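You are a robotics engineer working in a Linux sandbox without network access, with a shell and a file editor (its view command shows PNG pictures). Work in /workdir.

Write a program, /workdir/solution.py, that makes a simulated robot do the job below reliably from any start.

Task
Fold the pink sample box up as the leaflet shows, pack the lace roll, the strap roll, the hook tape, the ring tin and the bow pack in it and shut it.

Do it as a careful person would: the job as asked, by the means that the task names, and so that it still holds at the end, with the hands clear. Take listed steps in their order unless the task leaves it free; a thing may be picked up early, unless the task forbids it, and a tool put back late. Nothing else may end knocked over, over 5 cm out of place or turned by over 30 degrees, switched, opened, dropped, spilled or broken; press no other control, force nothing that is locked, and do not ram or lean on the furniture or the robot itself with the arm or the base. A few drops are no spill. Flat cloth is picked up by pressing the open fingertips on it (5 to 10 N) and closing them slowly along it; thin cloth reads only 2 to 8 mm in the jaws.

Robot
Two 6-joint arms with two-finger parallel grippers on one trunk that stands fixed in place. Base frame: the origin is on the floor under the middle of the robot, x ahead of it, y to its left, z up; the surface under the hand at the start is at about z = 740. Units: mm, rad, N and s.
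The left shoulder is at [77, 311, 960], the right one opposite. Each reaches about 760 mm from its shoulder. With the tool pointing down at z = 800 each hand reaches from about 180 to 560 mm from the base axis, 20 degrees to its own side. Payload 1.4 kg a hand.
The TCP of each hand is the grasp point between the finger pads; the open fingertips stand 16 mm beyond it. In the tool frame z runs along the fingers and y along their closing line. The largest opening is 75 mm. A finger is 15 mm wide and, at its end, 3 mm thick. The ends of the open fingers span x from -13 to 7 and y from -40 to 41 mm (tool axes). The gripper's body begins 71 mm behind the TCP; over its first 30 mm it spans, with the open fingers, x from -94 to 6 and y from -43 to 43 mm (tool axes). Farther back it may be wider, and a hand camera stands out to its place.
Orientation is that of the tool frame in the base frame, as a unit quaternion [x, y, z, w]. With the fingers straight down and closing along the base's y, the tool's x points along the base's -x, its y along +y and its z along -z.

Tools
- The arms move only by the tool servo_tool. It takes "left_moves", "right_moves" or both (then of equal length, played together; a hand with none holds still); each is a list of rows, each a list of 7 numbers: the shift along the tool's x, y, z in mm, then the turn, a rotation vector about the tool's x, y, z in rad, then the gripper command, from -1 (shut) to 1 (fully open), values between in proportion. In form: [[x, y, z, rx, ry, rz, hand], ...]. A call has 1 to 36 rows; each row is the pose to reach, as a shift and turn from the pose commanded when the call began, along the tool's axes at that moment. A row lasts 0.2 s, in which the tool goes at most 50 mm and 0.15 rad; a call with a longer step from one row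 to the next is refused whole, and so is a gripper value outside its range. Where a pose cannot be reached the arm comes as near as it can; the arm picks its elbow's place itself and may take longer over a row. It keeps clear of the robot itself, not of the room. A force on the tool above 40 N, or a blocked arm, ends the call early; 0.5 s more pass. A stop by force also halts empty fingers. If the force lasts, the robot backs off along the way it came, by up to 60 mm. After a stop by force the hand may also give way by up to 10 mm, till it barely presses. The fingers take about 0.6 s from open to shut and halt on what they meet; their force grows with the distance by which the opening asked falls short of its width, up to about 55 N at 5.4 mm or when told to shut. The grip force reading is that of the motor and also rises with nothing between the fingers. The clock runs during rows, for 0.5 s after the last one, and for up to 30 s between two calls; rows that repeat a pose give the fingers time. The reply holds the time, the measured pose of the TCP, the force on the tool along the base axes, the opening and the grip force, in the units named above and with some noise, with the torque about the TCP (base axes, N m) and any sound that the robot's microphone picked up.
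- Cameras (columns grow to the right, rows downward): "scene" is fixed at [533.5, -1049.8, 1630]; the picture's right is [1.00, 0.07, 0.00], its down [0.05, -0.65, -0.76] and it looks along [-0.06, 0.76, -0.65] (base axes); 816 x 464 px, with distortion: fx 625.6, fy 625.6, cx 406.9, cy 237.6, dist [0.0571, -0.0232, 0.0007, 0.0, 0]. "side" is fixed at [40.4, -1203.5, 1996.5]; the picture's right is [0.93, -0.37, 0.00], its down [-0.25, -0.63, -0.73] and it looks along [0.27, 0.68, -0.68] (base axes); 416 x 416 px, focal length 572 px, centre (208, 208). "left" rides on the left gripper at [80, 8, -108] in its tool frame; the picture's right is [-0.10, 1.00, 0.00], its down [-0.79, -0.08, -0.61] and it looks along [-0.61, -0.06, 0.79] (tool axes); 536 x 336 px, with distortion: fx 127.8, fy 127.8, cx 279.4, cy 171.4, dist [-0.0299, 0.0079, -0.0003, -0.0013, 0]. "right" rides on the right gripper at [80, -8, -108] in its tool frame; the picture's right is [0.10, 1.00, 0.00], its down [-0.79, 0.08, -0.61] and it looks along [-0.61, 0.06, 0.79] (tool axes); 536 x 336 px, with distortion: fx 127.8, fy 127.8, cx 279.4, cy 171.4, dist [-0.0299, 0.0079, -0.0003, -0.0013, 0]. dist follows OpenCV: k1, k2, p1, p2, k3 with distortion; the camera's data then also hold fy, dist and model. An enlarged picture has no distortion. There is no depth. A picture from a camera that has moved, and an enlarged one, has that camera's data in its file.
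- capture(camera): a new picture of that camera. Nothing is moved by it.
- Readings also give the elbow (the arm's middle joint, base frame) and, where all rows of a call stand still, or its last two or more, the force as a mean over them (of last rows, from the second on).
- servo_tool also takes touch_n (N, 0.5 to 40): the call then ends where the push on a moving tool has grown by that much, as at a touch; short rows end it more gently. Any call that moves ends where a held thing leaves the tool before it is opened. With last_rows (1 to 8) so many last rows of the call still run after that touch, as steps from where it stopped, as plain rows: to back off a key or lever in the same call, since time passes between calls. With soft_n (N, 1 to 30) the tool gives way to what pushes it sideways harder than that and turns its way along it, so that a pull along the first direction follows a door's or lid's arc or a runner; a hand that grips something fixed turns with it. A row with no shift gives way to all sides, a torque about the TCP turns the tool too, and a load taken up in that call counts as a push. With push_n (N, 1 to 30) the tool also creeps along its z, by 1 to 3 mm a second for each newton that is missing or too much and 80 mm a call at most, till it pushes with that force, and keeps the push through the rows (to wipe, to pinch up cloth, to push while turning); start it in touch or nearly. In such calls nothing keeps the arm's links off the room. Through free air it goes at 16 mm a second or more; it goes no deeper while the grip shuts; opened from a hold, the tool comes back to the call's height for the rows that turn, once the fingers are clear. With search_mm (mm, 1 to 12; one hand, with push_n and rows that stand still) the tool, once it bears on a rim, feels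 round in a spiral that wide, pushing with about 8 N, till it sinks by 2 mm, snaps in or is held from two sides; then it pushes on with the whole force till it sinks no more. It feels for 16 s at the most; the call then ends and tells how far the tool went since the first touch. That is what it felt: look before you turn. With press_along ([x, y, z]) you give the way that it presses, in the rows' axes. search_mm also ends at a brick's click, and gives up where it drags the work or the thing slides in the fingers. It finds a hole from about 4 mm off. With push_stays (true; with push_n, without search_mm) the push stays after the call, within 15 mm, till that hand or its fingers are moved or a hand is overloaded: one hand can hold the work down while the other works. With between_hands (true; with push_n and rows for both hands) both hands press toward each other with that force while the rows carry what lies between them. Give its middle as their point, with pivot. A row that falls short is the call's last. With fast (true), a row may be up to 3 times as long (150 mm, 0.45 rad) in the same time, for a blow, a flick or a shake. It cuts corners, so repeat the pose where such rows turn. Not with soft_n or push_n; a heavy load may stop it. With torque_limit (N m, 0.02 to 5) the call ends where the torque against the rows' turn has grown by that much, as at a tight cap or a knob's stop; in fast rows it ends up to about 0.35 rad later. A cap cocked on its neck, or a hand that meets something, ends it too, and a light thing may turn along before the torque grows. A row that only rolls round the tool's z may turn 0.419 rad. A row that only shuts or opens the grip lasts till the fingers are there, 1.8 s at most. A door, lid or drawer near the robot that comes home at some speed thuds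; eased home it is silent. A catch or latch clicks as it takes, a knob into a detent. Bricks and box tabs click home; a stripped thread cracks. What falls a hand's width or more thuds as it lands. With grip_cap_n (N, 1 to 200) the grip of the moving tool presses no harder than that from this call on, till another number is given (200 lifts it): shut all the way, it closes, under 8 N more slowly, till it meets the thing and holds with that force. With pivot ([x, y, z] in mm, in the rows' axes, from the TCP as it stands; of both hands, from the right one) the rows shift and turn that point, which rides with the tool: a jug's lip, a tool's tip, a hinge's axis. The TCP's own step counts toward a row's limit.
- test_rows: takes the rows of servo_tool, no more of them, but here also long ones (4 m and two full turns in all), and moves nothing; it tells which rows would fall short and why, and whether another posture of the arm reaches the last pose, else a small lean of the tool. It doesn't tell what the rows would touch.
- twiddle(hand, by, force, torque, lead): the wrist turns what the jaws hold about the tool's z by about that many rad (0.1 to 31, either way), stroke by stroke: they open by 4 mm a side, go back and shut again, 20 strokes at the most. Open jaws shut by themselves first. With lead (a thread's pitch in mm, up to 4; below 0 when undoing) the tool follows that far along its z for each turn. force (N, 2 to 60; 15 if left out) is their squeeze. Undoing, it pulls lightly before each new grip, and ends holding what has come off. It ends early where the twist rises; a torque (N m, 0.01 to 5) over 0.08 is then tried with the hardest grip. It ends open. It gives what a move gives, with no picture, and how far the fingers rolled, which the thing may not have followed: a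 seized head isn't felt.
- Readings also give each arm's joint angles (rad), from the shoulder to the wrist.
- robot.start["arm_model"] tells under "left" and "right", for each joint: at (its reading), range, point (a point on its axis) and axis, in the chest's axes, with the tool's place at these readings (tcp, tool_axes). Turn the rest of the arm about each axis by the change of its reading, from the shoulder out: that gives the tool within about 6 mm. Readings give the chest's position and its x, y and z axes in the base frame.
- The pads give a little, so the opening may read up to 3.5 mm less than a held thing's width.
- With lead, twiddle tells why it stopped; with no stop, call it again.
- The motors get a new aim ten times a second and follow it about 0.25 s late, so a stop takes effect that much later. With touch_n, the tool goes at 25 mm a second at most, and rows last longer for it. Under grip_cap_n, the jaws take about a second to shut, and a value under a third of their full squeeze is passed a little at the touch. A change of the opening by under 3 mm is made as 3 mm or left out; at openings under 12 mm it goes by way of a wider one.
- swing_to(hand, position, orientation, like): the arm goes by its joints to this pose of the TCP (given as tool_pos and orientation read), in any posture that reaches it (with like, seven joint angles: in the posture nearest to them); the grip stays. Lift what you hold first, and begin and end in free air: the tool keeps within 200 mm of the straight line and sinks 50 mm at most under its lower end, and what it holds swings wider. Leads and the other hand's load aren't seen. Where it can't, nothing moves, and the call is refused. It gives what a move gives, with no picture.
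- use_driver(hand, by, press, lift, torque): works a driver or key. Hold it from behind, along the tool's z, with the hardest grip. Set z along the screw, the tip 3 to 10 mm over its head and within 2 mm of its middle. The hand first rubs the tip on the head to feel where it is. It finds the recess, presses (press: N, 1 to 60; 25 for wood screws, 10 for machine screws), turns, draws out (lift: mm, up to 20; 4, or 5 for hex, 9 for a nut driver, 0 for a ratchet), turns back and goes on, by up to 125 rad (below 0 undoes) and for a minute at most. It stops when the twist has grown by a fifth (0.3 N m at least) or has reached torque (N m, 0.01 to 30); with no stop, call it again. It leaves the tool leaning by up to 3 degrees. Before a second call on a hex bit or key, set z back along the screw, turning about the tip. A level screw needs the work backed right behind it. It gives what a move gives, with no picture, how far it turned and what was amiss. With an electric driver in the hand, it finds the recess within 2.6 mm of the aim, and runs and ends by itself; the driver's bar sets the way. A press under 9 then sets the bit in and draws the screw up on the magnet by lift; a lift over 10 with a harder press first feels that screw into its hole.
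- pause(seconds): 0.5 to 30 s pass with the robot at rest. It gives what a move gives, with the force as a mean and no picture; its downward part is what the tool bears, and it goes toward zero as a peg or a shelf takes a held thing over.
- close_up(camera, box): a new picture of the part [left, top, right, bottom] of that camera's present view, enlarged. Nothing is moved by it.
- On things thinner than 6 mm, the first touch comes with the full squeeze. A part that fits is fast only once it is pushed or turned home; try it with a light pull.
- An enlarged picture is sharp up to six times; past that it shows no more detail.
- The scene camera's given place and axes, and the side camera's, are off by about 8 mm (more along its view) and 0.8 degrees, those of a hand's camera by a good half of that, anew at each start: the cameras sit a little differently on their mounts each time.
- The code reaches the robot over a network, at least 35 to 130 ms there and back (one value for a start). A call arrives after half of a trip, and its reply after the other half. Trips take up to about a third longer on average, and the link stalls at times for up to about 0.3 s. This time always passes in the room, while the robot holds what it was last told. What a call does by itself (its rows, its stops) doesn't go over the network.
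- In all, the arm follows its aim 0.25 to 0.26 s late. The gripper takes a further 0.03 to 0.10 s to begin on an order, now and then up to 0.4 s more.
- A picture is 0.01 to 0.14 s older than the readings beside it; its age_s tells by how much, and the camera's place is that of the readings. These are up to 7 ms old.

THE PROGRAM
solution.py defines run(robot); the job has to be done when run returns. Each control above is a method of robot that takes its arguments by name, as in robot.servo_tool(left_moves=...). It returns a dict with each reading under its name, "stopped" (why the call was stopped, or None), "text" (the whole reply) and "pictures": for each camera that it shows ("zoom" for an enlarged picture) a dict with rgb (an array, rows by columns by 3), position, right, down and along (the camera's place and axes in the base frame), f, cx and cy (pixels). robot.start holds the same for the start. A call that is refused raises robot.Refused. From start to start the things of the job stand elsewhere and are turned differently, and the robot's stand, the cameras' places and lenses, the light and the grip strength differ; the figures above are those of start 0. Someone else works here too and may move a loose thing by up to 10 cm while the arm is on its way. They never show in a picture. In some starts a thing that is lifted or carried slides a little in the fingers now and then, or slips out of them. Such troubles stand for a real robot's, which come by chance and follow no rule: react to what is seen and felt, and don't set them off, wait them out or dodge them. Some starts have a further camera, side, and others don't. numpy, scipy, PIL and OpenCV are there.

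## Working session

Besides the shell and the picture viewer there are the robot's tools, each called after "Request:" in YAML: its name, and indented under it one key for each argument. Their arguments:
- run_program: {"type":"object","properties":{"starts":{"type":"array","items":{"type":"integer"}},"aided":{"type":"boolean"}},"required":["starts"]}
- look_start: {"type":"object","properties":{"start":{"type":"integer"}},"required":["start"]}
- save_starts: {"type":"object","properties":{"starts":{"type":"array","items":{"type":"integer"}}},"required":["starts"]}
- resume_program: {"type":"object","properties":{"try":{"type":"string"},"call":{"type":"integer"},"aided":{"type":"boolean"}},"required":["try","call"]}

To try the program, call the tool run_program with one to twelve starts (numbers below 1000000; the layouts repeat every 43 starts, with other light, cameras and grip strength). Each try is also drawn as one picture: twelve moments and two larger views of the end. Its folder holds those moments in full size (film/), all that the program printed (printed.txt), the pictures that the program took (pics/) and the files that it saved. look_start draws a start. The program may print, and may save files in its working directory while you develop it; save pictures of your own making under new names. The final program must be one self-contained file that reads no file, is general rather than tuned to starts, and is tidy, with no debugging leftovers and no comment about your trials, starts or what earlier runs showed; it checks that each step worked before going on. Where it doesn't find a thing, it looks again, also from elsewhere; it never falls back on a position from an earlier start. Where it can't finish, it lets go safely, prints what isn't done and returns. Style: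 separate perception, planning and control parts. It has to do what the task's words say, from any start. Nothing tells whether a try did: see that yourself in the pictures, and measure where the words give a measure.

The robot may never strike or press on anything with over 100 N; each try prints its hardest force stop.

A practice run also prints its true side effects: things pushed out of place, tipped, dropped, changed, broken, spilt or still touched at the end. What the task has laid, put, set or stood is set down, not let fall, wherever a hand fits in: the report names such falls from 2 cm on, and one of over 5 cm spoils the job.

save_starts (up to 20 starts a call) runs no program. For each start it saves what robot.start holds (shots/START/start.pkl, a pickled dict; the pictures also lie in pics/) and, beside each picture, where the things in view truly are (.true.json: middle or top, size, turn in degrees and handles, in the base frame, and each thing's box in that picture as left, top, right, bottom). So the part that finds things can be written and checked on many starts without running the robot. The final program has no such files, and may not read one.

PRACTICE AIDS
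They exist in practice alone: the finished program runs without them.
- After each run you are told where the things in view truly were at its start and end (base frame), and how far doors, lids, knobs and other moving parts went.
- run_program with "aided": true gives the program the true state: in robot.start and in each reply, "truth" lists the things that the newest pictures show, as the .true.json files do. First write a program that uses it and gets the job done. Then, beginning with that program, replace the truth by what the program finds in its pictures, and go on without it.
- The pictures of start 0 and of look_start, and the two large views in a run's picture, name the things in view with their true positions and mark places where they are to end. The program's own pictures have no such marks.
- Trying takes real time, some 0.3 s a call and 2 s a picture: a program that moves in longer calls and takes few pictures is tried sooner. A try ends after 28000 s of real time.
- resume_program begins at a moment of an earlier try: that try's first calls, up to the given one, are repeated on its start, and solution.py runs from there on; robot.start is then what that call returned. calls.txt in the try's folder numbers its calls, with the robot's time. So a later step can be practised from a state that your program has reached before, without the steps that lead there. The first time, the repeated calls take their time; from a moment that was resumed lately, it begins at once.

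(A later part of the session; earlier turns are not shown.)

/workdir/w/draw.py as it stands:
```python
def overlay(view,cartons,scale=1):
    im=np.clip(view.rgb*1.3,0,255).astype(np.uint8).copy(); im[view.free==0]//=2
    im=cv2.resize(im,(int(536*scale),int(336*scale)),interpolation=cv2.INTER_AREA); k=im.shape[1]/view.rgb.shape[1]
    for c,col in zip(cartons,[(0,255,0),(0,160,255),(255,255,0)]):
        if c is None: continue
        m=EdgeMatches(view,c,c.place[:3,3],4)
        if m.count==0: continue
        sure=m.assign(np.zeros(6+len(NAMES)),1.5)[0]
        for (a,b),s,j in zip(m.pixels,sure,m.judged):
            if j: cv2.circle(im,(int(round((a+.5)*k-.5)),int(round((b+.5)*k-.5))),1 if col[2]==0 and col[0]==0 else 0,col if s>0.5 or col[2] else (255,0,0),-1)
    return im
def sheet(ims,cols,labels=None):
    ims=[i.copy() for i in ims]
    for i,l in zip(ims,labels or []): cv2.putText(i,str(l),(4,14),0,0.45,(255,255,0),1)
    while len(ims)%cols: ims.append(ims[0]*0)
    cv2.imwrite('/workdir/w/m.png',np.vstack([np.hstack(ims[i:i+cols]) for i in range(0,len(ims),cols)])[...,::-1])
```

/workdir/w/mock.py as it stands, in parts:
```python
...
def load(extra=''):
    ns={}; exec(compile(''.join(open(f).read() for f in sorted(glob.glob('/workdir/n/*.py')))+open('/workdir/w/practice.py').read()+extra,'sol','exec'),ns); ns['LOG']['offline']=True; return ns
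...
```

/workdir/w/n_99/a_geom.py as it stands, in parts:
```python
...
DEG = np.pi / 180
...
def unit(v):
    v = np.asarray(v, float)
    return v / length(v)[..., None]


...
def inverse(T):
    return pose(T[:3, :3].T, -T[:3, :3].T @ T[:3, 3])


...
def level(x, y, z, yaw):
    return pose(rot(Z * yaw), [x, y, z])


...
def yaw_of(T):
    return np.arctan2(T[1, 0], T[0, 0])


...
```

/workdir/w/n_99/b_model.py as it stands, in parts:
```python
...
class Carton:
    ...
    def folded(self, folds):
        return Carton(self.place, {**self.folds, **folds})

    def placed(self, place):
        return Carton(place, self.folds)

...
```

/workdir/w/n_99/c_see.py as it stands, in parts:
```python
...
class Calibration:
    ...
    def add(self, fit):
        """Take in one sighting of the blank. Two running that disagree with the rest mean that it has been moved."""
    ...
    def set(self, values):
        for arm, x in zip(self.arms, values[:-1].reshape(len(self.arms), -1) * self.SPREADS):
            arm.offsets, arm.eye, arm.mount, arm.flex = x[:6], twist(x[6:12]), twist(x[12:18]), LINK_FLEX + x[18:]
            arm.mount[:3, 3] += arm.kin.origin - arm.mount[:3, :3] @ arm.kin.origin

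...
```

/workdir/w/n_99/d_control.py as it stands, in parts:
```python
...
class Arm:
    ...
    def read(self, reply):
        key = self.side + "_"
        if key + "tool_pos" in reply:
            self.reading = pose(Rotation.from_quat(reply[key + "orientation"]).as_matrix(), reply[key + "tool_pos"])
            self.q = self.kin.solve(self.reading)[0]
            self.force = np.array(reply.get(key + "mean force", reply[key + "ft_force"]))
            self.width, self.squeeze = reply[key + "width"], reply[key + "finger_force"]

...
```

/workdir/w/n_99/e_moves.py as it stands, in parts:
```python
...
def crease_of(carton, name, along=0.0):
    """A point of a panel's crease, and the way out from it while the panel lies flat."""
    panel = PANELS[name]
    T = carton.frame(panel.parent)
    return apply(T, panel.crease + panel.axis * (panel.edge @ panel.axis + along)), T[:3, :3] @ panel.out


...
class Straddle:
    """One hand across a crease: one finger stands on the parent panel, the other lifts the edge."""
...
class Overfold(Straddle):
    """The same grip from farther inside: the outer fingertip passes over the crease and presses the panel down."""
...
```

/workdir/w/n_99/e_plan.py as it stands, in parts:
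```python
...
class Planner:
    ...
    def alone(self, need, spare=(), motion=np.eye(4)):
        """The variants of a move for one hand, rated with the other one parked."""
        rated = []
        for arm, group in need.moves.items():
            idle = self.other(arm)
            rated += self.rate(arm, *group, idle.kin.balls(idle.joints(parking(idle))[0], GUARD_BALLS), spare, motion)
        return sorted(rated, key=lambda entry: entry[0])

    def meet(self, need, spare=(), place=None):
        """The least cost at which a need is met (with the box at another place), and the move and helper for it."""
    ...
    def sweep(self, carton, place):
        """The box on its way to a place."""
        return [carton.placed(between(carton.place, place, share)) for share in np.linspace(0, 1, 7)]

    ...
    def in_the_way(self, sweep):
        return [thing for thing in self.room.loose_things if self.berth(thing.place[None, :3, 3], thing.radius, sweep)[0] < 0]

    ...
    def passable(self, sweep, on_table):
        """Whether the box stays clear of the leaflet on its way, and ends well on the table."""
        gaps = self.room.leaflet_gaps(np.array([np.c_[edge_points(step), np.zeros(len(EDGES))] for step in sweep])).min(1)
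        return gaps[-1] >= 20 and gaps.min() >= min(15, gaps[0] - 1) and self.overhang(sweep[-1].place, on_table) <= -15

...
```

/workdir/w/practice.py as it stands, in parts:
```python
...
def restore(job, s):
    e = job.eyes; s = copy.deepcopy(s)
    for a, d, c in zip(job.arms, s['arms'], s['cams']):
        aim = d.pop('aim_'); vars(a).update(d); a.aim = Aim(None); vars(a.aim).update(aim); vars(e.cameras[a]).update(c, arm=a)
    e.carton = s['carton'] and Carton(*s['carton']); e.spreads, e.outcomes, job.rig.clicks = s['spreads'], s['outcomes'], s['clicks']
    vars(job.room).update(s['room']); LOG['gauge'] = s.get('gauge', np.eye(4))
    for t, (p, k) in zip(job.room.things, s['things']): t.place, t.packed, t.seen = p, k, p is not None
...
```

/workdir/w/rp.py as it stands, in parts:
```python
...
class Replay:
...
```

```bash
cd /workdir; cat w/rp.py | head -70; sed -n 1,217p n/d_control.py
```

```text
"""Replay helpers: exec this; then R=Replay(run,start); R.view(i)"""
import sys,glob,pickle,cv2,numpy as np,copy
sys.path.insert(0,'/workdir/w'); import mock
ns=mock.load(open('/workdir/w/draw.py').read()); globals().update({k:v for k,v in ns.items() if not k.startswith('__') and k!='run'})
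class Replay:
    def __init__(s,run,start=None):
        s.dir=glob.glob('/workdir/runs/%03d_start%s'%(run,'*' if start is None else start))[0]; s.start=int(s.dir.split('start')[-1])
        s.log=pickle.load(open(s.dir+'/log.pkl','rb')); s.shots=s.log['shots']
        s.job=Job(mock.Mock(s.start if s.start<20 else 0)); LOG['job']=s.job; s.eyes=s.job.eyes
        if 'kin' in s.log:
            for a,k in zip(s.job.arms,s.log['kin']): vars(a.kin).update(k)
    def index(s,n): return [x['n'] for x in s.shots].index(n)
    def view(s,i,calib=None):
        x=s.shots[i]; LOG['job']=s.job; restore(s.job,x['state']); LOG['truth']=x['truth']; LOG['fresh']=x['fresh']; LOG['n']=x['n']
        if calib is not None:
            LOG['gauge']=calib.get('gauge',np.eye(4)); vars(s.job.room).update(calib['room'])
            for a,d in zip(s.job.arms,calib['arms']):
                for k in 'mount offsets flex eye cast'.split(): setattr(a,k,d[k])
        p=dict(x['picture']); p['rgb']=cv2.imdecode(p['rgb'],1); arm=s.job.arms[x['side']=='right']
        s.job.rig.call=lambda *a,**k: dict(pictures=dict(zoom=p))
        return s.eyes.shoot(arm)

# ---------------------------------------------------------------------------
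# Control: soft arms brought to true poses, with set forces
# ---------------------------------------------------------------------------

SMALL_TURNS = Rotation.from_rotvec(sorted(itertools.product(np.linspace(-0.3, 0.3, 17), repeat=3), key=np.linalg.norm)[:2500]).as_matrix()


class Aim:
    """A true tool pose; the force that the point `tip` is to exert there; the opening to ask for."""

    def __init__(self, tool, width=None, force=None, tip=TIP):
        self.tool, self.width, self.tip = tool, width, np.asarray(tip, float)
        self.force = np.zeros(3) if force is None else force


def aim_tip(axes, point, width=None, force=None, tip=TIP):
    return Aim(pose(axes, point - axes @ tip), width, force, tip)


def shifted_aim(aim, shift):
    return Aim(shifted(aim.tool, shift), aim.width, None, aim.tip)


class Arm:
    def __init__(self, side, start):
        self.side, self.sign = side, 1 if side == "left" else -1
        self.kin = Kinematics(start, side)
        self.mount, self.offsets, self.flex = np.eye(4), np.zeros(6), LINK_FLEX.copy()
        self.eye, self.cast = np.eye(4), np.zeros(2)        # its camera's misplacement and colour cast
        self.bias = np.zeros(6)
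        self.read(start)
        self.resync()
        self.opening, self.adrift = min(75.0, self.width), False

    def read(self, reply):
        key = self.side + "_"
        if key + "tool_pos" in reply:
            self.reading = pose(Rotation.from_quat(reply[key + "orientation"]).as_matrix(), reply[key + "tool_pos"])
            self.q = self.kin.solve(self.reading)[0]
            self.force = np.array(reply.get(key + "mean force", reply[key + "ft_force"]))
            self.width, self.squeeze = reply[key + "width"], reply[key + "finger_force"]

    def resync(self):
        """Take the measured pose for the commanded one, as the robot does (to within some mm) at a stop."""
        self.commanded, self.wanted, self.passed = self.reading.copy(), self.q.copy(), self.q.copy()
        self.load, self.play = np.zeros(6), np.zeros(6)
        self.aim = Aim(self.true())

    def pose_at(self, q, load=0):
        """Where the tool truly is at these joint readings."""
        return self.mount @ self.kin.forward(q + self.offsets + self.flex * (self.kin.gravity(q) - load))

    def true(self):
        return self.pose_at(self.q, self.load)

    def tip(self):
        """Where the point that was aimed last truly is."""
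        return apply(self.true(), self.aim.tip)

    def is_astray(self):
        """Whether the tool is farther from its commanded pose than soft joints account for."""
        miss = inverse(self.commanded) @ self.reading
        return length(miss[:3, 3]) + 150 * length(rotvec(miss[:3, :3])) > 18

    def joints(self, tool):
        """The joint readings at which the tool truly has this pose, and their margin."""
        q, margin = self.kin.solve(inverse(self.mount) @ tool)
        q = q - self.offsets
        q = q - self.flex * self.kin.gravity(q)
        return q, np.minimum(margin, self.kin.margin(q))

    def nearest(self, aim):
        """The joints for an aim. At the end of the arm's reach the tool is turned about its tip, as little as will do."""
        q, margin = self.joints(aim.tool)
        if margin > 0.015:
            return q
        tools = np.tile(aim.tool, (len(SMALL_TURNS), 1, 1))
        tools[:, :3, :3] = SMALL_TURNS @ aim.tool[:3, :3]
        tools[:, :3, 3] = apply(aim.tool, aim.tip) - tools[:, :3, :3] @ aim.tip
        q, margin = self.joints(tools)
        if margin.max() <= 0.015:
            raise Trouble("the %s arm does not reach so far" % self.side)
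        return q[np.argmax(margin > 0.015)]

    def pushing(self, q, tip, force):
        """The joints to command so that the tip exerts a force at these joints, and the torques of that force."""
        T, points, axes = self.kin.chain(q)
        torques = np.sum(np.cross(axes, carry(T, tip)[..., None, :] - points) * force[..., None, :], -1) / 1000
        return q + torques * (1 / STIFFNESS + self.flex), torques

    def row(self, q, opening):
        """The row for these joints, led through the backlash, and the pose that it commands."""
        self.play = np.clip(self.play + 2 * (q - self.passed), -BACKLASH, BACKLASH)
        self.passed = q
        T = self.kin.forward(q + self.play)
        step = inverse(self.commanded) @ T
        return [*map(float, step[:3, 3]), *map(float, rotvec(step[:3, :3])), float(np.clip(opening / 37.5 - 1, -1, 1))], T


class Rig:
    """Both arms of the robot."""

    def __init__(self, robot):
        self.robot = robot
        self.arms = Arm("left", robot.start), Arm("right", robot.start)
        self.clicks, self.restless = 0, False

    def other(self, arm):
        return self.arms[arm is self.arms[0]]

    def call(self, name, **arguments):
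        reply, before = getattr(self.robot, name)(**arguments), np.array([arm.q for arm in self.arms])
        for arm in self.arms:
            arm.read(reply)
        self.restless = np.abs([arm.q for arm in self.arms] - before).max() > 0.008
        self.clicks += sum(line.count("click") for line in reply["text"].splitlines() if line.startswith("heard"))
        return reply

    def move(self, paths, step=30, turn=0.12, hold=0, swing=False, **options):
        """Lead arms through aims, straight or (swing) by their joints."""
        step, turn = min(step, 38), min(turn, 0.125)
        tracks = {arm: [(arm.wanted, arm.opening)] for arm in paths}
        for aims in zip(*paths.values()):
            legs = {}
            for arm, aim in zip(paths, aims):
                start, opening = tracks[arm][-1]
                end = start
                if aim.tool is not None:
                    arm.goal = arm.nearest(aim)
                    end, arm.load = arm.pushing(arm.goal, aim.tip, aim.force)
                    end, arm.aim = arm.kin.within(end + arm.bias, 0.008), aim
                legs[arm] = start, end, opening if aim.width is None else aim.width
            count = max(self.rows_needed(arm, *legs[arm][:2], step, turn, swing) for arm in paths)
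            for arm, (start, end, opening) in legs.items():
                tracks[arm] += [(q, opening) for q in self.leg(arm, start, end, count, swing)]
        tracks = {arm: track[1:] + track[-1:] * hold for arm, track in tracks.items()}
        for first in range(0, len(next(iter(tracks.values()))), 36):
            rows = {arm: [arm.row(*point) for point in track[first:first + 36]] for arm, track in tracks.items()}
            reply = self.call("servo_tool", **{arm.side + "_moves": [r[0] for r in rows[arm]] for arm in paths}, **options)
            for arm in paths:
                arm.commanded = rows[arm][-1][1]
                arm.wanted, arm.opening = tracks[arm][first + len(rows[arm]) - 1]
            if reply["stopped"] or "out of reach" in reply["text"]:
                reason = reply["stopped"] or "out of reach"
                for arm in paths:
                    arm.adrift = True
                    if reply["stopped"]:
                        arm.resync()
                raise (Slip if "left the tool" in reason else Trouble)("a move fell short: " + reason)

    @staticmethod
    def leg(arm, start, end, count, swing):
        shares = np.arange(1, count) / count
        if swing:
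            return [start + t * (end - start) for t in shares] + [end]
        A, B = arm.kin.forward(start), arm.kin.forward(end)
        return [arm.kin.within(arm.kin.solve(between(A, B, t))[0], 0.006) for t in shares] + [end]

    def rows_needed(self, arm, start, end, step, turn, swing):
        probes = 6 if swing else 1
        poses = [arm.kin.forward(q) for q in [start] + self.leg(arm, start, end, probes, swing)]
        strides = [inverse(A) @ B for A, B in zip(poses, poses[1:])]
        need = max(max(length(D[:3, 3]) / step, length(rotvec(D[:3, :3])) / turn) for D in strides)
        return max(1, int(np.ceil(need * probes)))

    def anchor(self, arm):
        """In free air: agree with the robot on the commanded pose, which it drops at a stop or when something leaves the fingers."""
        if arm.is_astray():
            self.come_to_rest()
        if arm.adrift or arm.is_astray():
            arm.adrift, target = False, arm.reading.copy()
            try:
                self.call("swing_to", hand=arm.side, position=target[:3, 3].tolist(), like=np.insert(arm.q, 2, 0).tolist(),
                          orientation=Rotation.from_matrix(target[:3, :3]).as_quat().tolist())
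            except self.robot.Refused:
                target = arm.reading.copy()
            arm.resync()
            arm.commanded = target

    def settle(self, arm, tolerance=0.8):
        """In free air, or against something that yields: trim the command until the tool rests on its aim."""
        for _ in range(3):
            miss = inverse(arm.aim.tool) @ arm.true()
            if length(miss[:3, 3]) + 50 * length(rotvec(miss[:3, :3])) < tolerance:
                return
            arm.bias = np.clip(arm.bias + 0.7 * (arm.goal - arm.q), -0.04, 0.04)
            self.move({arm: [Aim(arm.aim.tool, None, arm.aim.force, arm.aim.tip)]}, hold=2)

    def knead(self, arm, aims, **options):
        """A move in which the card may come off a finger, which the robot takes for a loss and stops at."""
        for _ in range(3):
            with contextlib.suppress(Slip):
                return self.move({arm: aims}, **options)
            aims = aims[-1:]

    def grip(self, arm, width, hold=0, **options):
        self.move({arm: [Aim(None, width)]}, hold=hold, **options)

    def shift(self, arm, vector, **options):
        """Take the force off the tool, then move it without turning."""
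        shares = (0, 1) if arm.aim.force.any() else (1,)
        self.move({arm: [Aim(shifted(arm.aim.tool, share * vector), tip=arm.aim.tip) for share in shares]}, **options)

    def unload(self, arm):
        """Take the force off a tool, wherever it has got to."""
        arm.bias[:] = 0
        self.move({arm: [Aim(arm.true(), tip=arm.aim.tip)]}, step=14, hold=1)

    def wait(self, seconds):
        self.call("pause", seconds=seconds)

    def come_to_rest(self):
        for _ in range(4):
            if self.restless:
                self.wait(0.6)
```

```bash
cd /workdir; grep -n "" runs/099_start64/calls.txt | sed -n 992,1022p | cut -c1-200; python3 - <<'E'
import pickle
L=pickle.load(open('/workdir/runs/099_start64/log.pkl','rb'))
print(L.keys())
for k in L:
    try: print(k,type(L[k]),len(L[k]))
    except: pass
E
sed -n 1,200p w/practice.py | cut -c1-220 | head -120
```

```text
992:992 1948.8 s pause
993:993 1949.1 s close_up
994:994 1950.9 s servo_tool
995:995 1952.3 s servo_tool
996:996 1953.7 s servo_tool
997:997 1955.1 s servo_tool
998:998 1956.6 s servo_tool
999:999 1960.0 s servo_tool
1000:1000 1961.9 s servo_tool
1001:1001 1966.1 s servo_tool
1002:1002 1968.0 s servo_tool
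1003:1003 1970.8 s servo_tool
1004:1004 1972.2 s pause
1005:1005 1972.5 s close_up
1006:1006 1974.2 s servo_tool
1007:1007 1977.9 s servo_tool
1008:1008 1980.1 s servo_tool
1009:1009 1981.5 s servo_tool
1010:1010 1984.1 s servo_tool
1011:1011 1985.7 s pause
1012:1012 1986.0 s close_up
1013:1013 1987.6 s servo_tool
1014:1014 1989.0 s servo_tool
1015:1015 1992.9 s servo_tool
1016:1016 1995.2 s servo_tool
1017:1017 1996.6 s servo_tool
1018:1018 1999.3 s servo_tool
1019:1019 2000.8 s pause
1020:1020 2001.1 s close_up
1021:1021 2002.4 s servo_tool
1022:1022 2003.6 s servo_tool
dict_keys(['shots', 'states', 'kin'])
shots <class 'list'> 217
states <class 'dict'> 28
kin <class 'list'> 2

# ---- practice scaffolding (logging only) ----
import pickle, time, base64, zlib, traceback
np.set_printoptions(precision=1, suppress=True, linewidth=200)
def short(k): return ''.join(w[0] for w in k.split()) if ' ' in k else k
ARMKEYS = 'adrift mount offsets flex eye cast bias commanded wanted passed play load opening goal reading q width'.split()
def state_of(job):
    e = job.eyes; r = job.room
    return copy.deepcopy(dict(arms=[{**{k: getattr(a, k) for k in ARMKEYS if hasattr(a, k)}, 'aim_': vars(a.aim)} for a in job.arms],
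        cams=[{k: v for k, v in vars(e.cameras[a]).items() if k != 'arm'} for a in job.arms],
        carton=e.carton and (e.carton.place, e.carton.folds), spreads=e.spreads, outcomes=e.outcomes, clicks=job.rig.clicks,
        room={k: v for k, v in vars(r).items() if k not in ('things', 'rivals')}, things=[(t.place, t.packed) for t in r.things], n=LOG['n'], time=LOG['time'], gauge=LOG['gauge']))
def restore(job, s):
    e = job.eyes; s = copy.deepcopy(s)
    for a, d, c in zip(job.arms, s['arms'], s['cams']):
        aim = d.pop('aim_'); vars(a).update(d); a.aim = Aim(None); vars(a.aim).update(aim); vars(e.cameras[a]).update(c, arm=a)
    e.carton = s['carton'] and Carton(*s['carton']); e.spreads, e.outcomes, job.rig.clicks = s['spreads'], s['outcomes'], s['clicks']
    vars(job.room).update(s['room']); LOG['gauge'] = s.get('gauge', np.eye(4))
    for t, (p, k) in zip(job.room.things, s['things']): t.place, t.packed, t.seen = p, k, p is not None
LOG = dict(moves=[], n=0, truth={}, fresh=[], shots=[], states={}, job=None, time=0, old={}, gauge=np.eye(4))
def say(*a):
    if LOG.get('offline') or a[0] in ('FINISHED', 'FAILED'): print('%d/%ds' % (LOG['n'], LOG['time']), *a, flush=True)
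    if not LOG.get('offline'): print('%d/%ds' % (LOG['n'], LOG['time']), *a, file=open('log.txt', 'a'), flush=True)
def flush():
    if LOG.get('offline'): return
    pickle.dump(dict(shots=LOG['shots'], states=LOG['states'], kin=[vars(a.kin) for a in LOG['job'].arms]), open('log.pkl', 'wb'))
def true_carton():
    T = LOG['truth']; b = T.get('pink sample box')
    return b and Carton(LOG['gauge'] @ level(*b['centre'][:2], 740, b['yaw'] * DEG), {k: t['now'] for k, t in T.items() if 'now' in t})
def wrap(cls, name):
    def deco(f):
        old = getattr(cls, name); setattr(cls, name, lambda *a, **k: f(old, *a, **k))
    return deco
@wrap(Rig, 'call')
def _(old, self, name, **k):
    r = old(self, name, **k); LOG['n'] += 1; LOG['time'] = r.get('time_s', LOG['time'])
    if name == 'close_up':
        LOG['reply'] = r; LOG['fresh'] = [t['name'].replace('pink sample box ', '') for t in r.get('truth', [])]
        for t in r.get('truth', []): LOG['truth'][t['name'].replace('pink sample box ', '')] = t
    else:
        extra = [l for l in r['text'].split('\n') if not l.startswith(('left_', 'right_', 'time_s', 'chest', 'stops so', 'left joints', 'right joints'))]
        if extra: say('NOTE', extra)
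    return r
@wrap(Eyes, 'shoot')
def _(old, self, arm, points=None, box=None):
    v = old(self, arm, points, box)
    if not LOG.get('offline'):
        p = dict(LOG['reply']['pictures']['zoom']); p['rgb'] = cv2.imencode('.png', p['rgb'])[1]
        LOG['shots'].append(dict(n=LOG['n'], side=arm.side, picture=p, state=state_of(LOG['job']), truth=dict(LOG['truth']), fresh=LOG['fresh'], doing=LOG['job'].doing))
        v.shot = LOG['shots'][-1]
    return v
def errors(c):
    t = true_carton()
    if not t: return ''
    bad = ' '.join('%s:%+.0f' % (short(k), c.folds[k] - t.folds[k]) for k in NAMES if k in LOG['fresh'] and abs(c.folds[k] - t.folds[k]) > 1.6)
    return 'err %s %.1f %s' % (c.place[:3, 3] - t.place[:3, 3], wrapped(yaw_of(c.place) - yaw_of(t.place)) / DEG, bad)
Fit.good = property(lambda self, old=Fit.good.fget: (LOG.__setitem__('fit', self), old(self))[1])
@wrap(Calibration, 'solve')
def _(old, self):
    self.miss = old(self); return self.miss
@wrap(Eyes, 'track')
def _(old, self, view, drift):
    t0 = time.process_time(); ok = old(self, view, drift); f = LOG['fit']; c = f.carton
    if hasattr(view, 'shot'): view.shot['drift'] = drift
    ch = ' '.join('%s=%.0f' % (short(k), v) for k, v in c.folds.items() if abs(v - LOG['old'].get(k, 0)) > 2.5)
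    if ok: LOG['old'] = {k: v if abs(v - LOG['old'].get(k, 0)) > 2.5 else LOG['old'].get(k, 0) for k, v in c.folds.items()}
    say(' see', view.arm.side[0], '' if ok else 'BAD', '%.2f/%d/%.2f' % (f.share, f.support.sum(), f.stray), '(%d %d %d)' % (*c.place[:2, 3], yaw_of(c.place) / DEG), ch, '|', errors(c), '%.1fs' % (time.process_time() - t
    return ok
@wrap(Eyes, 'sight_blank')
def _(old, self, view):
    ok = old(self, view)
    if hasattr(view, 'shot'): view.shot['blank'] = True
    if ok and true_carton(): LOG['gauge'] = self.carton.place @ inverse(true_carton().place) @ LOG['gauge']
    say(' blank', view.arm.side[0], ok, ('miss %.1f' % self.calibration.miss[-1], len(self.calibration.sightings), len(self.calibration.places), str(self.carton.place[:3, 3])) if ok else '')
    return ok
def thing_error(t):
    T = LOG['truth'].get(t.name)
    if t.place is None or not T: return '%s -' % t.name
    return '%s %s%s%s' % (t.name.split()[0], t.place[:2, 3] - apply(LOG['gauge'], T['centre'])[:2], '' if t.is_round else ' %.0f' % ((yaw_of(t.place) / DEG - T['yaw'] + 90) % 180 - 90), ' TILT %s' % T['tilt'] if T['tilt'
@wrap(Eyes, 'find_things')
def _(old, self, views, reach=None):
    things = [t for t in self.room.things if not t.seen]; [setattr(t, 'score', 0) for t in things]; m = old(self, views, reach); say(' things', '; '.join(thing_error(t) + ' %.2f' % t.score for t in things)); return m
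@wrap(Eyes, 'find_room')
def _(old, self, views):
    ok = old(self, views); r = self.room; say(' room', ok, r.near_edge, np.array(r.ends), r.leaflet_foot, np.array(r.leaflet_span), [a.cast.round(2).tolist() for a in self.rig.arms]); return ok
@wrap(Eyes, 'spot')
def _(old, self, view, thing, reach=None):
    s, p = old(self, view, thing, reach); thing.score = max(getattr(thing, 'score', 0), s)
    if reach and reach < 50:
        t = copy.copy(thing); t.place = p; say(' spot %.2f' % s, thing_error(t), 'moved', p[:2, 3] - thing.place[:2, 3])
        if hasattr(view, 'shot'): view.shot['spot'] = thing.name, reach
    return s, p
def describe(m):
    d = dict(vars(m)); d = {**(vars(d['grip']) if 'grip' in d else {}), **d}
    return '%s(%s %s)' % (type(m).__name__, m.arm.side[0], ' '.join('%s=%s' % (k, d[k]) for k in ('name', 'side', 'lean', 'along', 'spot', 'turn', 'tilt', 'first', 'follow') if k in d))
for _name in 'raise_panel crease bend_back draw drag fold_ear lock_front crease_lid stand_lid shut_lid transfer'.split():
    @wrap(Skills, _name)
    def _(old, self, *a, _name=_name):
        say('>>', _name, ' '.join(describe(m) if hasattr(m, 'arm') else str(m) for m in a), 'cost %.1f' % LOG.get('cost', -1),
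            *((a[0].place[:2, 3].round(), '->', a[1].place[:2, 3].round(), apply(inverse(self.carton.place), a[1].place[:3, 3])[:2].round()) if _name == 'transfer' else ()))
        try: return old(self, *a)
        except Trouble as t:
            say('TROUBLE', str(t)[:100]); [say('      ', m[2]) for m in LOG['moves'][-3:]]; raise
        finally: flush()
@wrap(Planner, 'meet')
def _(old, self, *a):
    r = old(self, *a); LOG['cost'] = r[0]; return r
@wrap(Planner, 'grasps')
def _(old, self, *a):
    r = old(self, *a); LOG['cost'] = r[0]; return r
@wrap(Planner, 'best_place')
def _(old, self, carton, *a):
    t0 = time.process_time(); cost = LOG.get('cost', -1); p, things = old(self, carton, *a)
    say('best_place from cost %.1f:' % cost, None if p is None else 'stay' if p is carton.place else (p[:2, 3], round(yaw_of(p) / DEG)), [t.name for t in things or []], '%.0fs' % (time.process_time() - t0)); return p, th
@wrap(Planner, 'route')
def _(old, self, arm, *a):
    way, cost = old(self, arm, *a)
    if cost > 2.5: say('route', arm.side, 'cost %.1f' % cost)
    return way, cost
@wrap(Skills, 'stroke')
```

```bash
cd /workdir; python3 - <<'E'
from PIL import Image
import glob
fs=['993','1005','1012','1020','1258','1268']
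ims=[]
for f in fs:
    g=glob.glob('/workdir/runs/099_start64/pics/%s_zoom.png'%f) or glob.glob('/workdir/runs/099_start64/pics/%d_zoom.png'%(int(f)-1)) or glob.glob('/workdir/runs/099_start64/pics/%d_zoom.png'%(int(f)+1))
    if g: ims.append(Image.open(g[0]).convert('RGB')); print(g[0],ims[-1].size)
W,H=600,400
m=Image.new('RGB',(W*3,H*2))
for i,im in enumerate(ims):
    im.thumbnail((W,H)); m.paste(im,((i%3)*W,(i//3)*H))
m.save('/workdir/w/m.png')
E
sed -n 120,175p w/practice.py | cut -c1-260; grep -n "stroke dip" runs/09[89]_start*/log.txt | grep -v start64 | awk '{$1="";print}' | wc -l; grep -A3 "raise_panel.*lid wing" runs/09[89]_start*/log.txt | grep "stroke dip" | awk '{print $4,$6,$9,$10,$11}' | head -60 | paste - - - 
```

```text
@wrap(Skills, 'stroke')
def _(old, self, grip, dip, squeeze, peak):
    n = LOG['n']; r = old(self, grip, dip, squeeze, peak)
    say('  stroke dip %d sq %.0f peak %.0f' % (dip, squeeze, peak), r, ' '.join(w for k, w, _ in LOG['moves'] if k > n and not w.startswith('7') ), 'true %.0f' % grip.rest(true_carton()) if true_carton() else '')
    return r
@wrap(Rig, 'move')
def _(old, self, paths, **k):
    try: return old(self, paths, **k)
    finally:
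        for a in paths:
            P = inverse(LOG['job'].skills.carton.place)
            LOG['moves'] = LOG['moves'][-15:] + [(LOG['n'], '%.1f/%.0f' % (a.width, a.squeeze), '%d %s tip %s aim %s F %s ask %.0f w %.1f/%.0f' % (
                LOG['n'], a.side[0], apply(P @ a.true(), a.aim.tip).round(), apply(P @ a.aim.tool, a.aim.tip).round(), (P[:3, :3] @ a.force).round(), a.opening, a.width, a.squeeze))]
def mark(job):
    LOG['states'][LOG['n']] = state_of(job); say('== state:', job.doing)
@wrap(Job, 'arrange')
def _(old, self, *a):
    mark(self); return old(self, *a)
@wrap(Job, 'pack')
def _(old, self, thing, *a):
    if not thing.packed: self.doing = thing.name + str(a); mark(self)
    return old(self, thing, *a)
class Stop(Exception): pass
RESUME = []
def main(job): job.run()
def run(robot):
    if RESUME:
        s = min((pickle.loads(zlib.decompress(base64.b64decode(r))) for r in RESUME), key=lambda s: sum(length(a['reading'][:3, 3] - robot.start[k + '_tool_pos']) for a, k in zip(s['arms'], SIDES)) + 5 * abs(s.get('time', 0) - robot.start['time_s']) * ('time' 
        Camera.__init__, keep = lambda *a: None, Camera.__init__
        robot.start.setdefault('pictures', {}).update({k: robot.start['pictures'].get(k) for k in SIDES})
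        job = Job(robot); Camera.__init__ = keep; restore(job, s); job.survey = lambda: None
        for a in job.arms: a.read(robot.start)
    else:
        job = Job(robot)
    LOG['job'] = job
    for t in robot.start.get('truth', []): LOG['truth'][t['name'].replace('pink sample box ', '')] = t
    try:
        main(job); say('FINISHED')
    except (Trouble, robot.Refused) as t:
        say('FAILED', job.doing, repr(t))
    except Stop: say("FINISHED", "stop")
    except Exception:
        traceback.print_exc(file=__import__('sys').stdout)
    finally:
        mark(job); flush()
@wrap(Arm, 'nearest')
def _(old, self, aim):
    try: return old(self, aim)
    except Trouble:
        q = self.joints(aim.tool)[0]; say('REACH', (q - self.kin.within(q)).round(2).tolist(), q.round(2).tolist(), self.wanted.round(2).tolist(), aim.tool[:3, 3], [f.name for f in traceback.extract_stack()[-8:-1] if f.name not in ('_', '<lambda>')]); raise
471
3 19 None 61.0/18 28.7/0	2 19 reached 45.8/4 20.7/1	3 19 None 58.5/16 34.4/6
2 19 reached 38.4/3 20.7/0	3 19 reached 62.5/15 21.5/0	3 19 None 62.2/14 46.2/6
3 19 None 59.9/16 48.5/6	3 19 None 61.6/15 24.2/0	3 19 None 61.4/17 27.4/0
2 19 reached 56.6/10 24.2/0	3 19 reached 59.8/14 23.2/0	3 19 reached 59.3/14 19.7/0
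3 19 None 59.3/16 28.8/0	3 19 None 60.2/17 49.6/7	3 19 None 66.4/15 28.4/0
3 19 None 63.7/17 32.0/0	3 19 reached 61.7/18 21.1/0	3 19 reached 62.0/17 21.1/0
3 19 None 63.7/17 30.7/0	3 19 None 58.4/16 33.3/0	3 19 None 61.8/14 50.1/6
3 19 reached 59.4/16 24.0/0	3 19 None 61.8/16 48.3/7	3 19 None 61.6/14 49.9/7
3 19 reached 59.5/17 19.6/0	3 19 reached 59.9/16 19.6/0	2 19 None 58.1/19 39.9/7
3 19 reached 61.9/16 19.8/0	3 19 None 54.5/14 33.0/15	3 19 None 62.5/17 50.0/7
3 19 None 62.9/17 51.9/9	3 19 None 59.5/17 46.5/8	3 19 None 59.4/17 25.3/0
3 18 None 62.8/15 49.7/7	3 19 None 60.6/17 48.8/7	3 19 reached 58.9/17 21.8/0
3 19 None 60.4/15 39.4/5	3 19 None 61.9/17 50.6/7	3 19 None 63.2/17 49.9/8
3 19 reached 54.8/12 20.6/0	3 19 None 63.1/19 50.8/8	3 19 None 60.8/18 47.5/8
3 19 None 58.3/16 38.1/6	3 19 None 62.9/17 51.5/8	3 18 reached 56.4/7 19.8/0
3 16 reached 55.4/7 19.5/0	3 14 reached 58.4/7 21.1/0	3 16 reached 57.8/10 21.1/0
3 18 reached 57.4/8 19.8/0	3 19 reached 54.1/7 20.8/0	3 19 None 60.7/16 49.2/8
3 19 reached 66.4/16 22.6/0	3 19 None 61.2/17 51.4/8	3 19 None 55.9/14 41.0/8
3 19 None 64.6/16 50.9/8	3 19 None 59.4/17 49.3/8	3 19 None 61.4/18 31.2/0
3 19 None 58.7/14 38.4/6	3 19 None 58.4/17 46.2/6	3 19 None 61.7/17 49.5/9
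```

View /workdir/w/m.png

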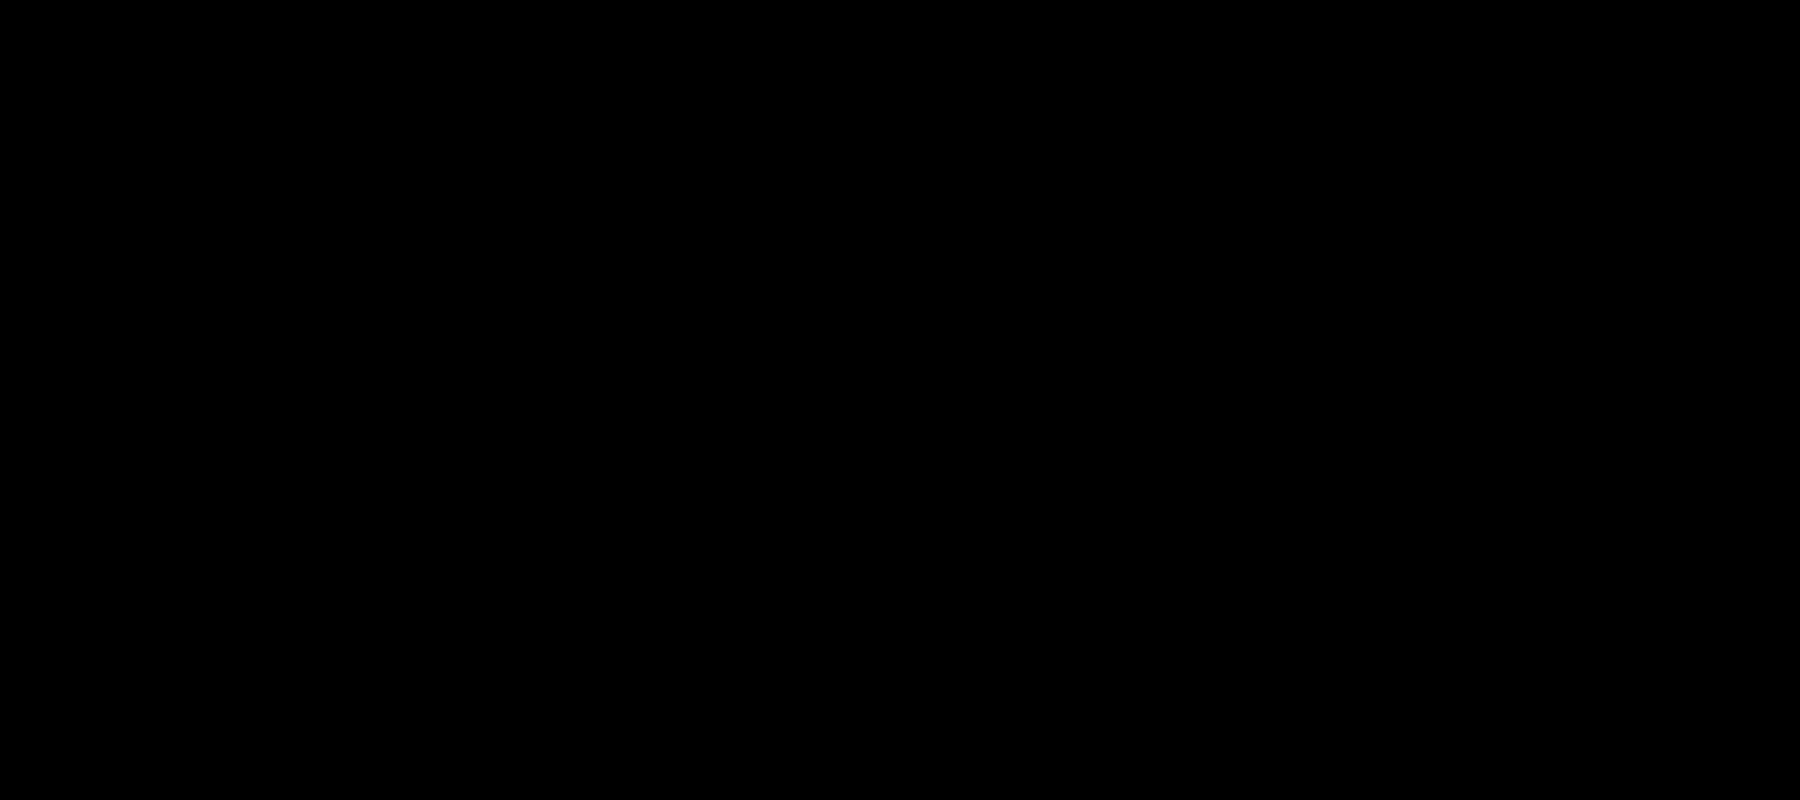

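```bash
cd /workdir; cat > w/q9.py <<'E'
exec(open('/workdir/w/rp.py').read())
R=Replay(99,64); job=R.job; restore(job,R.log['states'][975]); P=job.planner; c=job.carton
print(c.place[:2,3],yaw_of(c.place)/DEG,vars(job.room).keys(),[(t.name,t.place[:2,3].round()) for t in job.room.things])
need=Straddle.need(job.arms,c,'right lid wing'); need2=Overfold.need(job.arms,c.folded({'right lid wing':70}),'right lid wing')
for yaw in range(130,241,10):
  for y in (-80,-40,0,40,80,130,180,230):
    for x in (310,330,350,370,390,410,430):
        place=level(x,y,job.room.height,yaw*DEG); sw=P.sweep(c,place)
        if not P.passable(sw,False): continue
        motion=place@inverse(c.place); r=P.alone(need,job.room.things,motion); seen=set(); out=[]
        for cost,m,_,fl in r:
            if cost<4 and (m.arm.side,m.side) not in seen:
                seen.add((m.arm.side,m.side)); cr,o=crease_of(c.placed(place),'right lid wing',m.along); rad=unit(cr[:2]-m.arm.kin.origin[:2])
                out.append('%s%d a%d c%.1f'%(m.arm.side[0],m.side,np.degrees(np.arccos(rad@o[:2])),cost))
        if out: print(yaw,x,y,out,'crease %.1f'%P.meet(need2,job.room.things,place)[0],[t.name[:4] for t in P.in_the_way(sw)])
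E
OMP_NUM_THREADS=1 python3 w/q9.py | cut -c1-200
```

```text
[359.   37.4] -173.6974747310238 dict_keys(['height', 'near_edge', 'ends', 'leaflet_foot', 'leaflet_span', 'rivals', 'things']) [('lace roll', array([249., 450.])), ('strap roll', array([463., 362.]))
180 390 230 ['l-1 a131 c2.5'] crease 0.6 ['stra']
190 370 -80 ['r-1 a162 c1.1'] crease 0.0 ['hook', 'ring']
190 390 -80 ['r-1 a162 c0.8', 'r1 a162 c2.7'] crease 0.1 ['hook', 'ring']
190 410 -80 ['r-1 a168 c0.9', 'r1 a168 c1.8'] crease 0.2 ['hook', 'ring']
190 430 -80 ['r-1 a168 c1.2', 'r1 a170 c1.6'] crease 0.6 ['hook', 'ring']
190 370 -40 ['r-1 a171 c1.5'] crease 0.0 ['hook']
190 390 -40 ['r-1 a171 c1.1', 'r1 a171 c2.8'] crease 0.1 ['hook', 'ring']
190 410 -40 ['r-1 a175 c1.1', 'r1 a175 c1.7'] crease 0.3 ['hook', 'ring']
190 370 0 ['r-1 a179 c2.0'] crease 0.1 []
190 390 0 ['r-1 a179 c1.3'] crease 0.2 []
190 410 0 ['r-1 a178 c1.3', 'r1 a176 c1.5'] crease 0.4 []
190 350 180 ['l-1 a114 c1.6'] crease 0.6 []
190 350 230 ['l-1 a118 c1.2'] crease 0.4 ['stra']
200 310 -80 ['r-1 a150 c0.8'] crease 0.0 ['hook']
200 330 -80 ['r-1 a153 c0.6'] crease 0.0 ['hook', 'ring']
200 350 -80 ['r-1 a154 c0.5'] crease 0.0 ['hook', 'ring']
200 370 -80 ['r-1 a156 c0.7', 'r1 a156 c2.6'] crease 0.1 ['hook', 'ring']
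200 390 -80 ['r-1 a157 c1.0', 'r1 a157 c2.0'] crease 0.4 ['hook', 'ring']
200 410 -80 ['r-1 a159 c1.4', 'r1 a161 c1.9'] crease 0.9 ['hook', 'ring']
200 310 -40 ['r-1 a160 c1.0'] crease 0.0 ['hook']
200 330 -40 ['r-1 a160 c0.7'] crease 0.0 ['hook']
200 350 -40 ['r-1 a160 c0.7', 'r1 a160 c2.9'] crease 0.1 ['hook']
200 370 -40 ['r-1 a164 c0.9', 'r1 a162 c2.2'] crease 0.2 ['hook']
200 390 -40 ['r-1 a164 c1.2', 'r1 a164 c1.9'] crease 0.6 ['hook']
200 310 0 ['r-1 a169 c1.4'] crease 0.0 []
200 330 0 ['r-1 a168 c1.0'] crease 0.1 []
200 350 0 ['r-1 a170 c0.9'] crease 0.1 []
200 370 0 ['r-1 a172 c1.1', 'r1 a167 c2.2'] crease 0.4 []
200 390 0 ['r-1 a171 c1.5', 'r1 a171 c1.9'] crease 0.8 []
200 310 40 ['r-1 a178 c1.9'] crease 0.1 []
200 330 40 ['r-1 a177 c1.2'] crease 0.1 []
200 310 80 ['l-1 a97 c3.0'] crease 0.2 []
200 310 130 ['l-1 a100 c1.3'] crease 0.5 []
200 310 180 ['l-1 a103 c0.7'] crease 0.5 []
200 310 230 ['l-1 a107 c0.3'] crease 0.2 []
210 310 -80 ['r-1 a146 c0.3'] crease 0.0 ['hook']
210 330 -80 ['r-1 a146 c0.5'] crease 0.1 ['hook']
210 350 -80 ['r-1 a149 c0.7', 'r1 a151 c3.2'] crease 0.3 ['hook', 'ring']
210 370 -80 ['r-1 a151 c1.0', 'r1 a151 c2.8'] crease 0.6 ['hook', 'ring']
210 390 -80 ['r-1 a151 c1.5', 'r1 a151 c3.0'] crease 1.1 ['hook', 'ring']
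210 410 -80 ['r-1 a150 c2.4'] crease 1.7 ['hook', 'ring']
210 310 -40 ['r-1 a155 c0.5'] crease 0.0 ['hook']
210 330 -40 ['r-1 a154 c0.7', 'r1 a154 c2.9'] crease 0.2 ['hook']
210 350 -40 ['r-1 a154 c0.9', 'r1 a154 c2.4'] crease 0.4 ['hook']
210 370 -40 ['r-1 a158 c1.3', 'r1 a158 c2.1'] crease 0.9 ['hook']
210 310 0 ['r-1 a163 c0.8', 'r1 a158 c3.0'] crease 0.1 []
220 310 -80 ['r-1 a140 c0.5'] crease 0.1 ['hook']
220 330 -80 ['r-1 a142 c0.7'] crease 0.3 ['hook', 'ring']
220 350 -80 ['r-1 a141 c1.0'] crease 0.8 ['hook', 'ring']
220 370 -80 ['r-1 a141 c1.6'] crease 1.3 ['hook', 'ring']
220 390 -80 ['r-1 a141 c2.5'] crease 2.1 ['hook', 'ring']
220 310 -40 ['r-1 a149 c0.7'] crease 0.3 ['hook']
230 310 -80 ['r-1 a133 c0.7'] crease 0.4 ['hook']
```

```bash
cd /workdir; grep -h best_place runs/09[89]_start*/log.txt | awk '{print $NF}' | tr -d s | sort -n | tail -12 | tr '\n' ' '; echo; tail -5 runs/099_start63/log.txt | cut -c1-200; ls -la runs/099_start63 runs/099_start64 | grep -v png; cat runs/099_start63/printed.txt | tail; OMP_NUM_THREADS=1 /usr/bin/time -v python3 w/stress.py 21 2>&1 | grep -E "best_place|^OK|FAIL|Maximum res|>> (drag|draw|transfer)" | cut -c1-160
```

```text
54 55 56 57 60 63 64 65 65 68 70 78 
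400/712s  see l  0.94/165/0.01 (341 7 142)  |  0.4s
416/746s  see l  0.86/145/0.01 (341 9 142) lfe=81 |  0.9s
416/746s == state: folding in the left back ear
416/746s best_place from cost 10.0: (array([370.,   0.]), 180) ['hook tape', 'ring tin'] 16s
416/746s >> transfer Grasp(r lean=0 turn=80) Grasp(r lean=0 turn=60) cost 0.5 [ 418. -369.] -> [ 419. -430.] [-327.  304.]
runs/099_start63:
total 19992
drwxr-xr-x   4 agent agent     4096 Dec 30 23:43 .
drwxr-xr-x 164 agent agent     4096 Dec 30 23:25 ..
-rw-r--r--   1 agent agent     8919 Jan  1  1970 calls.txt
drwxr-xr-x   2 agent agent     4096 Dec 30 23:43 film
-rw-r--r--   1 agent agent 18922350 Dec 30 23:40 log.pkl
-rw-r--r--   1 agent agent     6978 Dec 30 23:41 log.txt
drwxr-xr-x   2 agent agent     4096 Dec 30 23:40 pics
-rw-r--r--   1 agent agent       79 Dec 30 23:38 printed.txt
-rw-r--r--   1 agent agent   160883 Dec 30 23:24 solution.py

runs/099_start64:
total 49328
drwxr-xr-x   4 agent agent     4096 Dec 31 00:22 .
drwxr-xr-x 164 agent agent     4096 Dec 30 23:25 ..
-rw-r--r--   1 agent agent    31314 Jan  1  1970 calls.txt
drwxr-xr-x   2 agent agent     4096 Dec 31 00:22 film
-rw-r--r--   1 agent agent 48908890 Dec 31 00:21 log.pkl
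-rw-r--r--   1 agent agent    23311 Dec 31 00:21 log.txt
drwxr-xr-x   2 agent agent    20480 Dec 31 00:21 pics
-rw-r--r--   1 agent agent      714 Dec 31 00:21 printed.txt
-rw-r--r--   1 agent agent   160883 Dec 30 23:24 solution.py
folding in the right front ear: the fingers have missed the card; trying again
```

```bash
cd /workdir; grep -B6 -A4 "TROUBLE a move fell short" runs/099_start{67,68,73,51}/log.txt | grep -v " see " | cut -c14-230
```

```text
t67/log.txt-319/588s == state: creasing the left side
t67/log.txt-319/588s >> crease Overfold(r name=left side side=-1 lean=0 along=56) 88 cost 0.2
t67/log.txt-331/609s NOTE ['stopped in row 4 (right hand): the force on the tool passed its limit at 40 N (the readings are from after the stop); the commanded pose is now the measured one']
t67/log.txt:331/609s TROUBLE a move fell short: stopped in row 4 (right hand): the force on the tool passed its limit at 40 N (th
t67/log.txt-331/609s        329 r tip [-49.  55.   6.] aim [-50.  56.   3.] F [-0. -0. 24.] ask 75 w 74.5/0
t67/log.txt-331/609s        330 r tip [-62.  51.   9.] aim [-50.  56.   3.] F [-6.  0. 25.] ask 45 w 47.0/10
t67/log.txt-331/609s        331 r tip [-81.  53.  17.] aim [-81.  53.  17.] F [-1. -1.  1.] ask 16 w 30.5/0

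t68/log.txt-226/382s   stroke dip 3 sq 15 peak 128 reached 63.8/17 17.5/0 
t68/log.txt-237/401s   stroke dip 2 sq 16 peak 128 None 59.5/13 40.8/13 
t68/log.txt-246/417s   stroke dip 2 sq 18 peak 128 None 60.7/11 40.3/15 
t68/log.txt-250/422s NOTE ['stopped in row 3 (left hand): the force on the tool passed its limit at 40 N (the readings are from after the stop); the commanded pose is now the measured one']
t68/log.txt:250/422s TROUBLE a move fell short: stopped in row 3 (left hand): the force on the tool passed its limit at 40 N (the
t68/log.txt-250/422s        248 l tip [ 78. -55.  11.] aim [ 77. -56.  11.] F [ 1.  1. -1.] ask 75 w 74.9/0
t68/log.txt-250/422s        249 l tip [ 77. -57.  11.] aim [ 77. -56.  11.] F [ 0.  0. -1.] ask 75 w 74.9/0
t68/log.txt-250/422s        250 l tip [115. -57.   2.] aim [115. -57.   2.] F [-0.  0. -1.] ask 75 w 74.9/0

t73/log.txt-146/250s   stroke dip 3 sq 19 peak 128 reached 66.7/16 17.8/0 
t73/log.txt-157/269s   stroke dip 3 sq 19 peak 128 reached 68.6/18 18.8/0 
t73/log.txt-163/280s NOTE ['stopped in row 14 (left hand): the force on the tool passed its limit at 40 N (the readings are from after the stop); the commanded pose is now the measured one']
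t73/log.txt:163/280s TROUBLE a move fell short: stopped in row 14 (left hand): the force on the tool passed its limit at 40 N (th
t73/log.txt-163/280s        161 l tip [ 76. -56.   3.] aim [ 78. -56.   3.] F [-7.  1. 25.] ask 75 w 74.2/0
t73/log.txt-163/280s        162 l tip [ 80. -55.   2.] aim [ 78. -56.   3.] F [-1. -0. 26.] ask 18 w 65.0/21
t73/log.txt-163/280s        163 l tip [121. -48.  16.] aim [121. -48.  16.] F [-1. -1. -0.] ask 18 w 48.8/0

t51/log.txt-214/374s >> raise_panel Straddle(l name=right side side=1 lean=0 along=-56) 55 128 cost 0.3
t51/log.txt-228/395s   stroke dip 3 sq 15 peak 128 None 67.5/14 55.5/4 
t51/log.txt-234/406s NOTE ['stopped in row 9 (left hand): the force on the tool passed its limit at 40 N (the readings are from after the stop); the commanded pose is now the measured one']
t51/log.txt:234/406s TROUBLE a move fell short: stopped in row 9 (left hand): the force on the tool passed its limit at 40 N (the
t51/log.txt-234/406s        232 l tip [75. 55.  4.] aim [76. 56.  3.] F [-0. -0. 23.] ask 75 w 74.6/0
t51/log.txt-234/406s        233 l tip [75. 54.  4.] aim [76. 56.  3.] F [-0.  0. 22.] ask 20 w 65.3/11
t51/log.txt-234/406s        234 l tip [105.  57.  19.] aim [105.  57.  19.] F [ 0. -1. -1.] ask 20 w 44.2/0
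```

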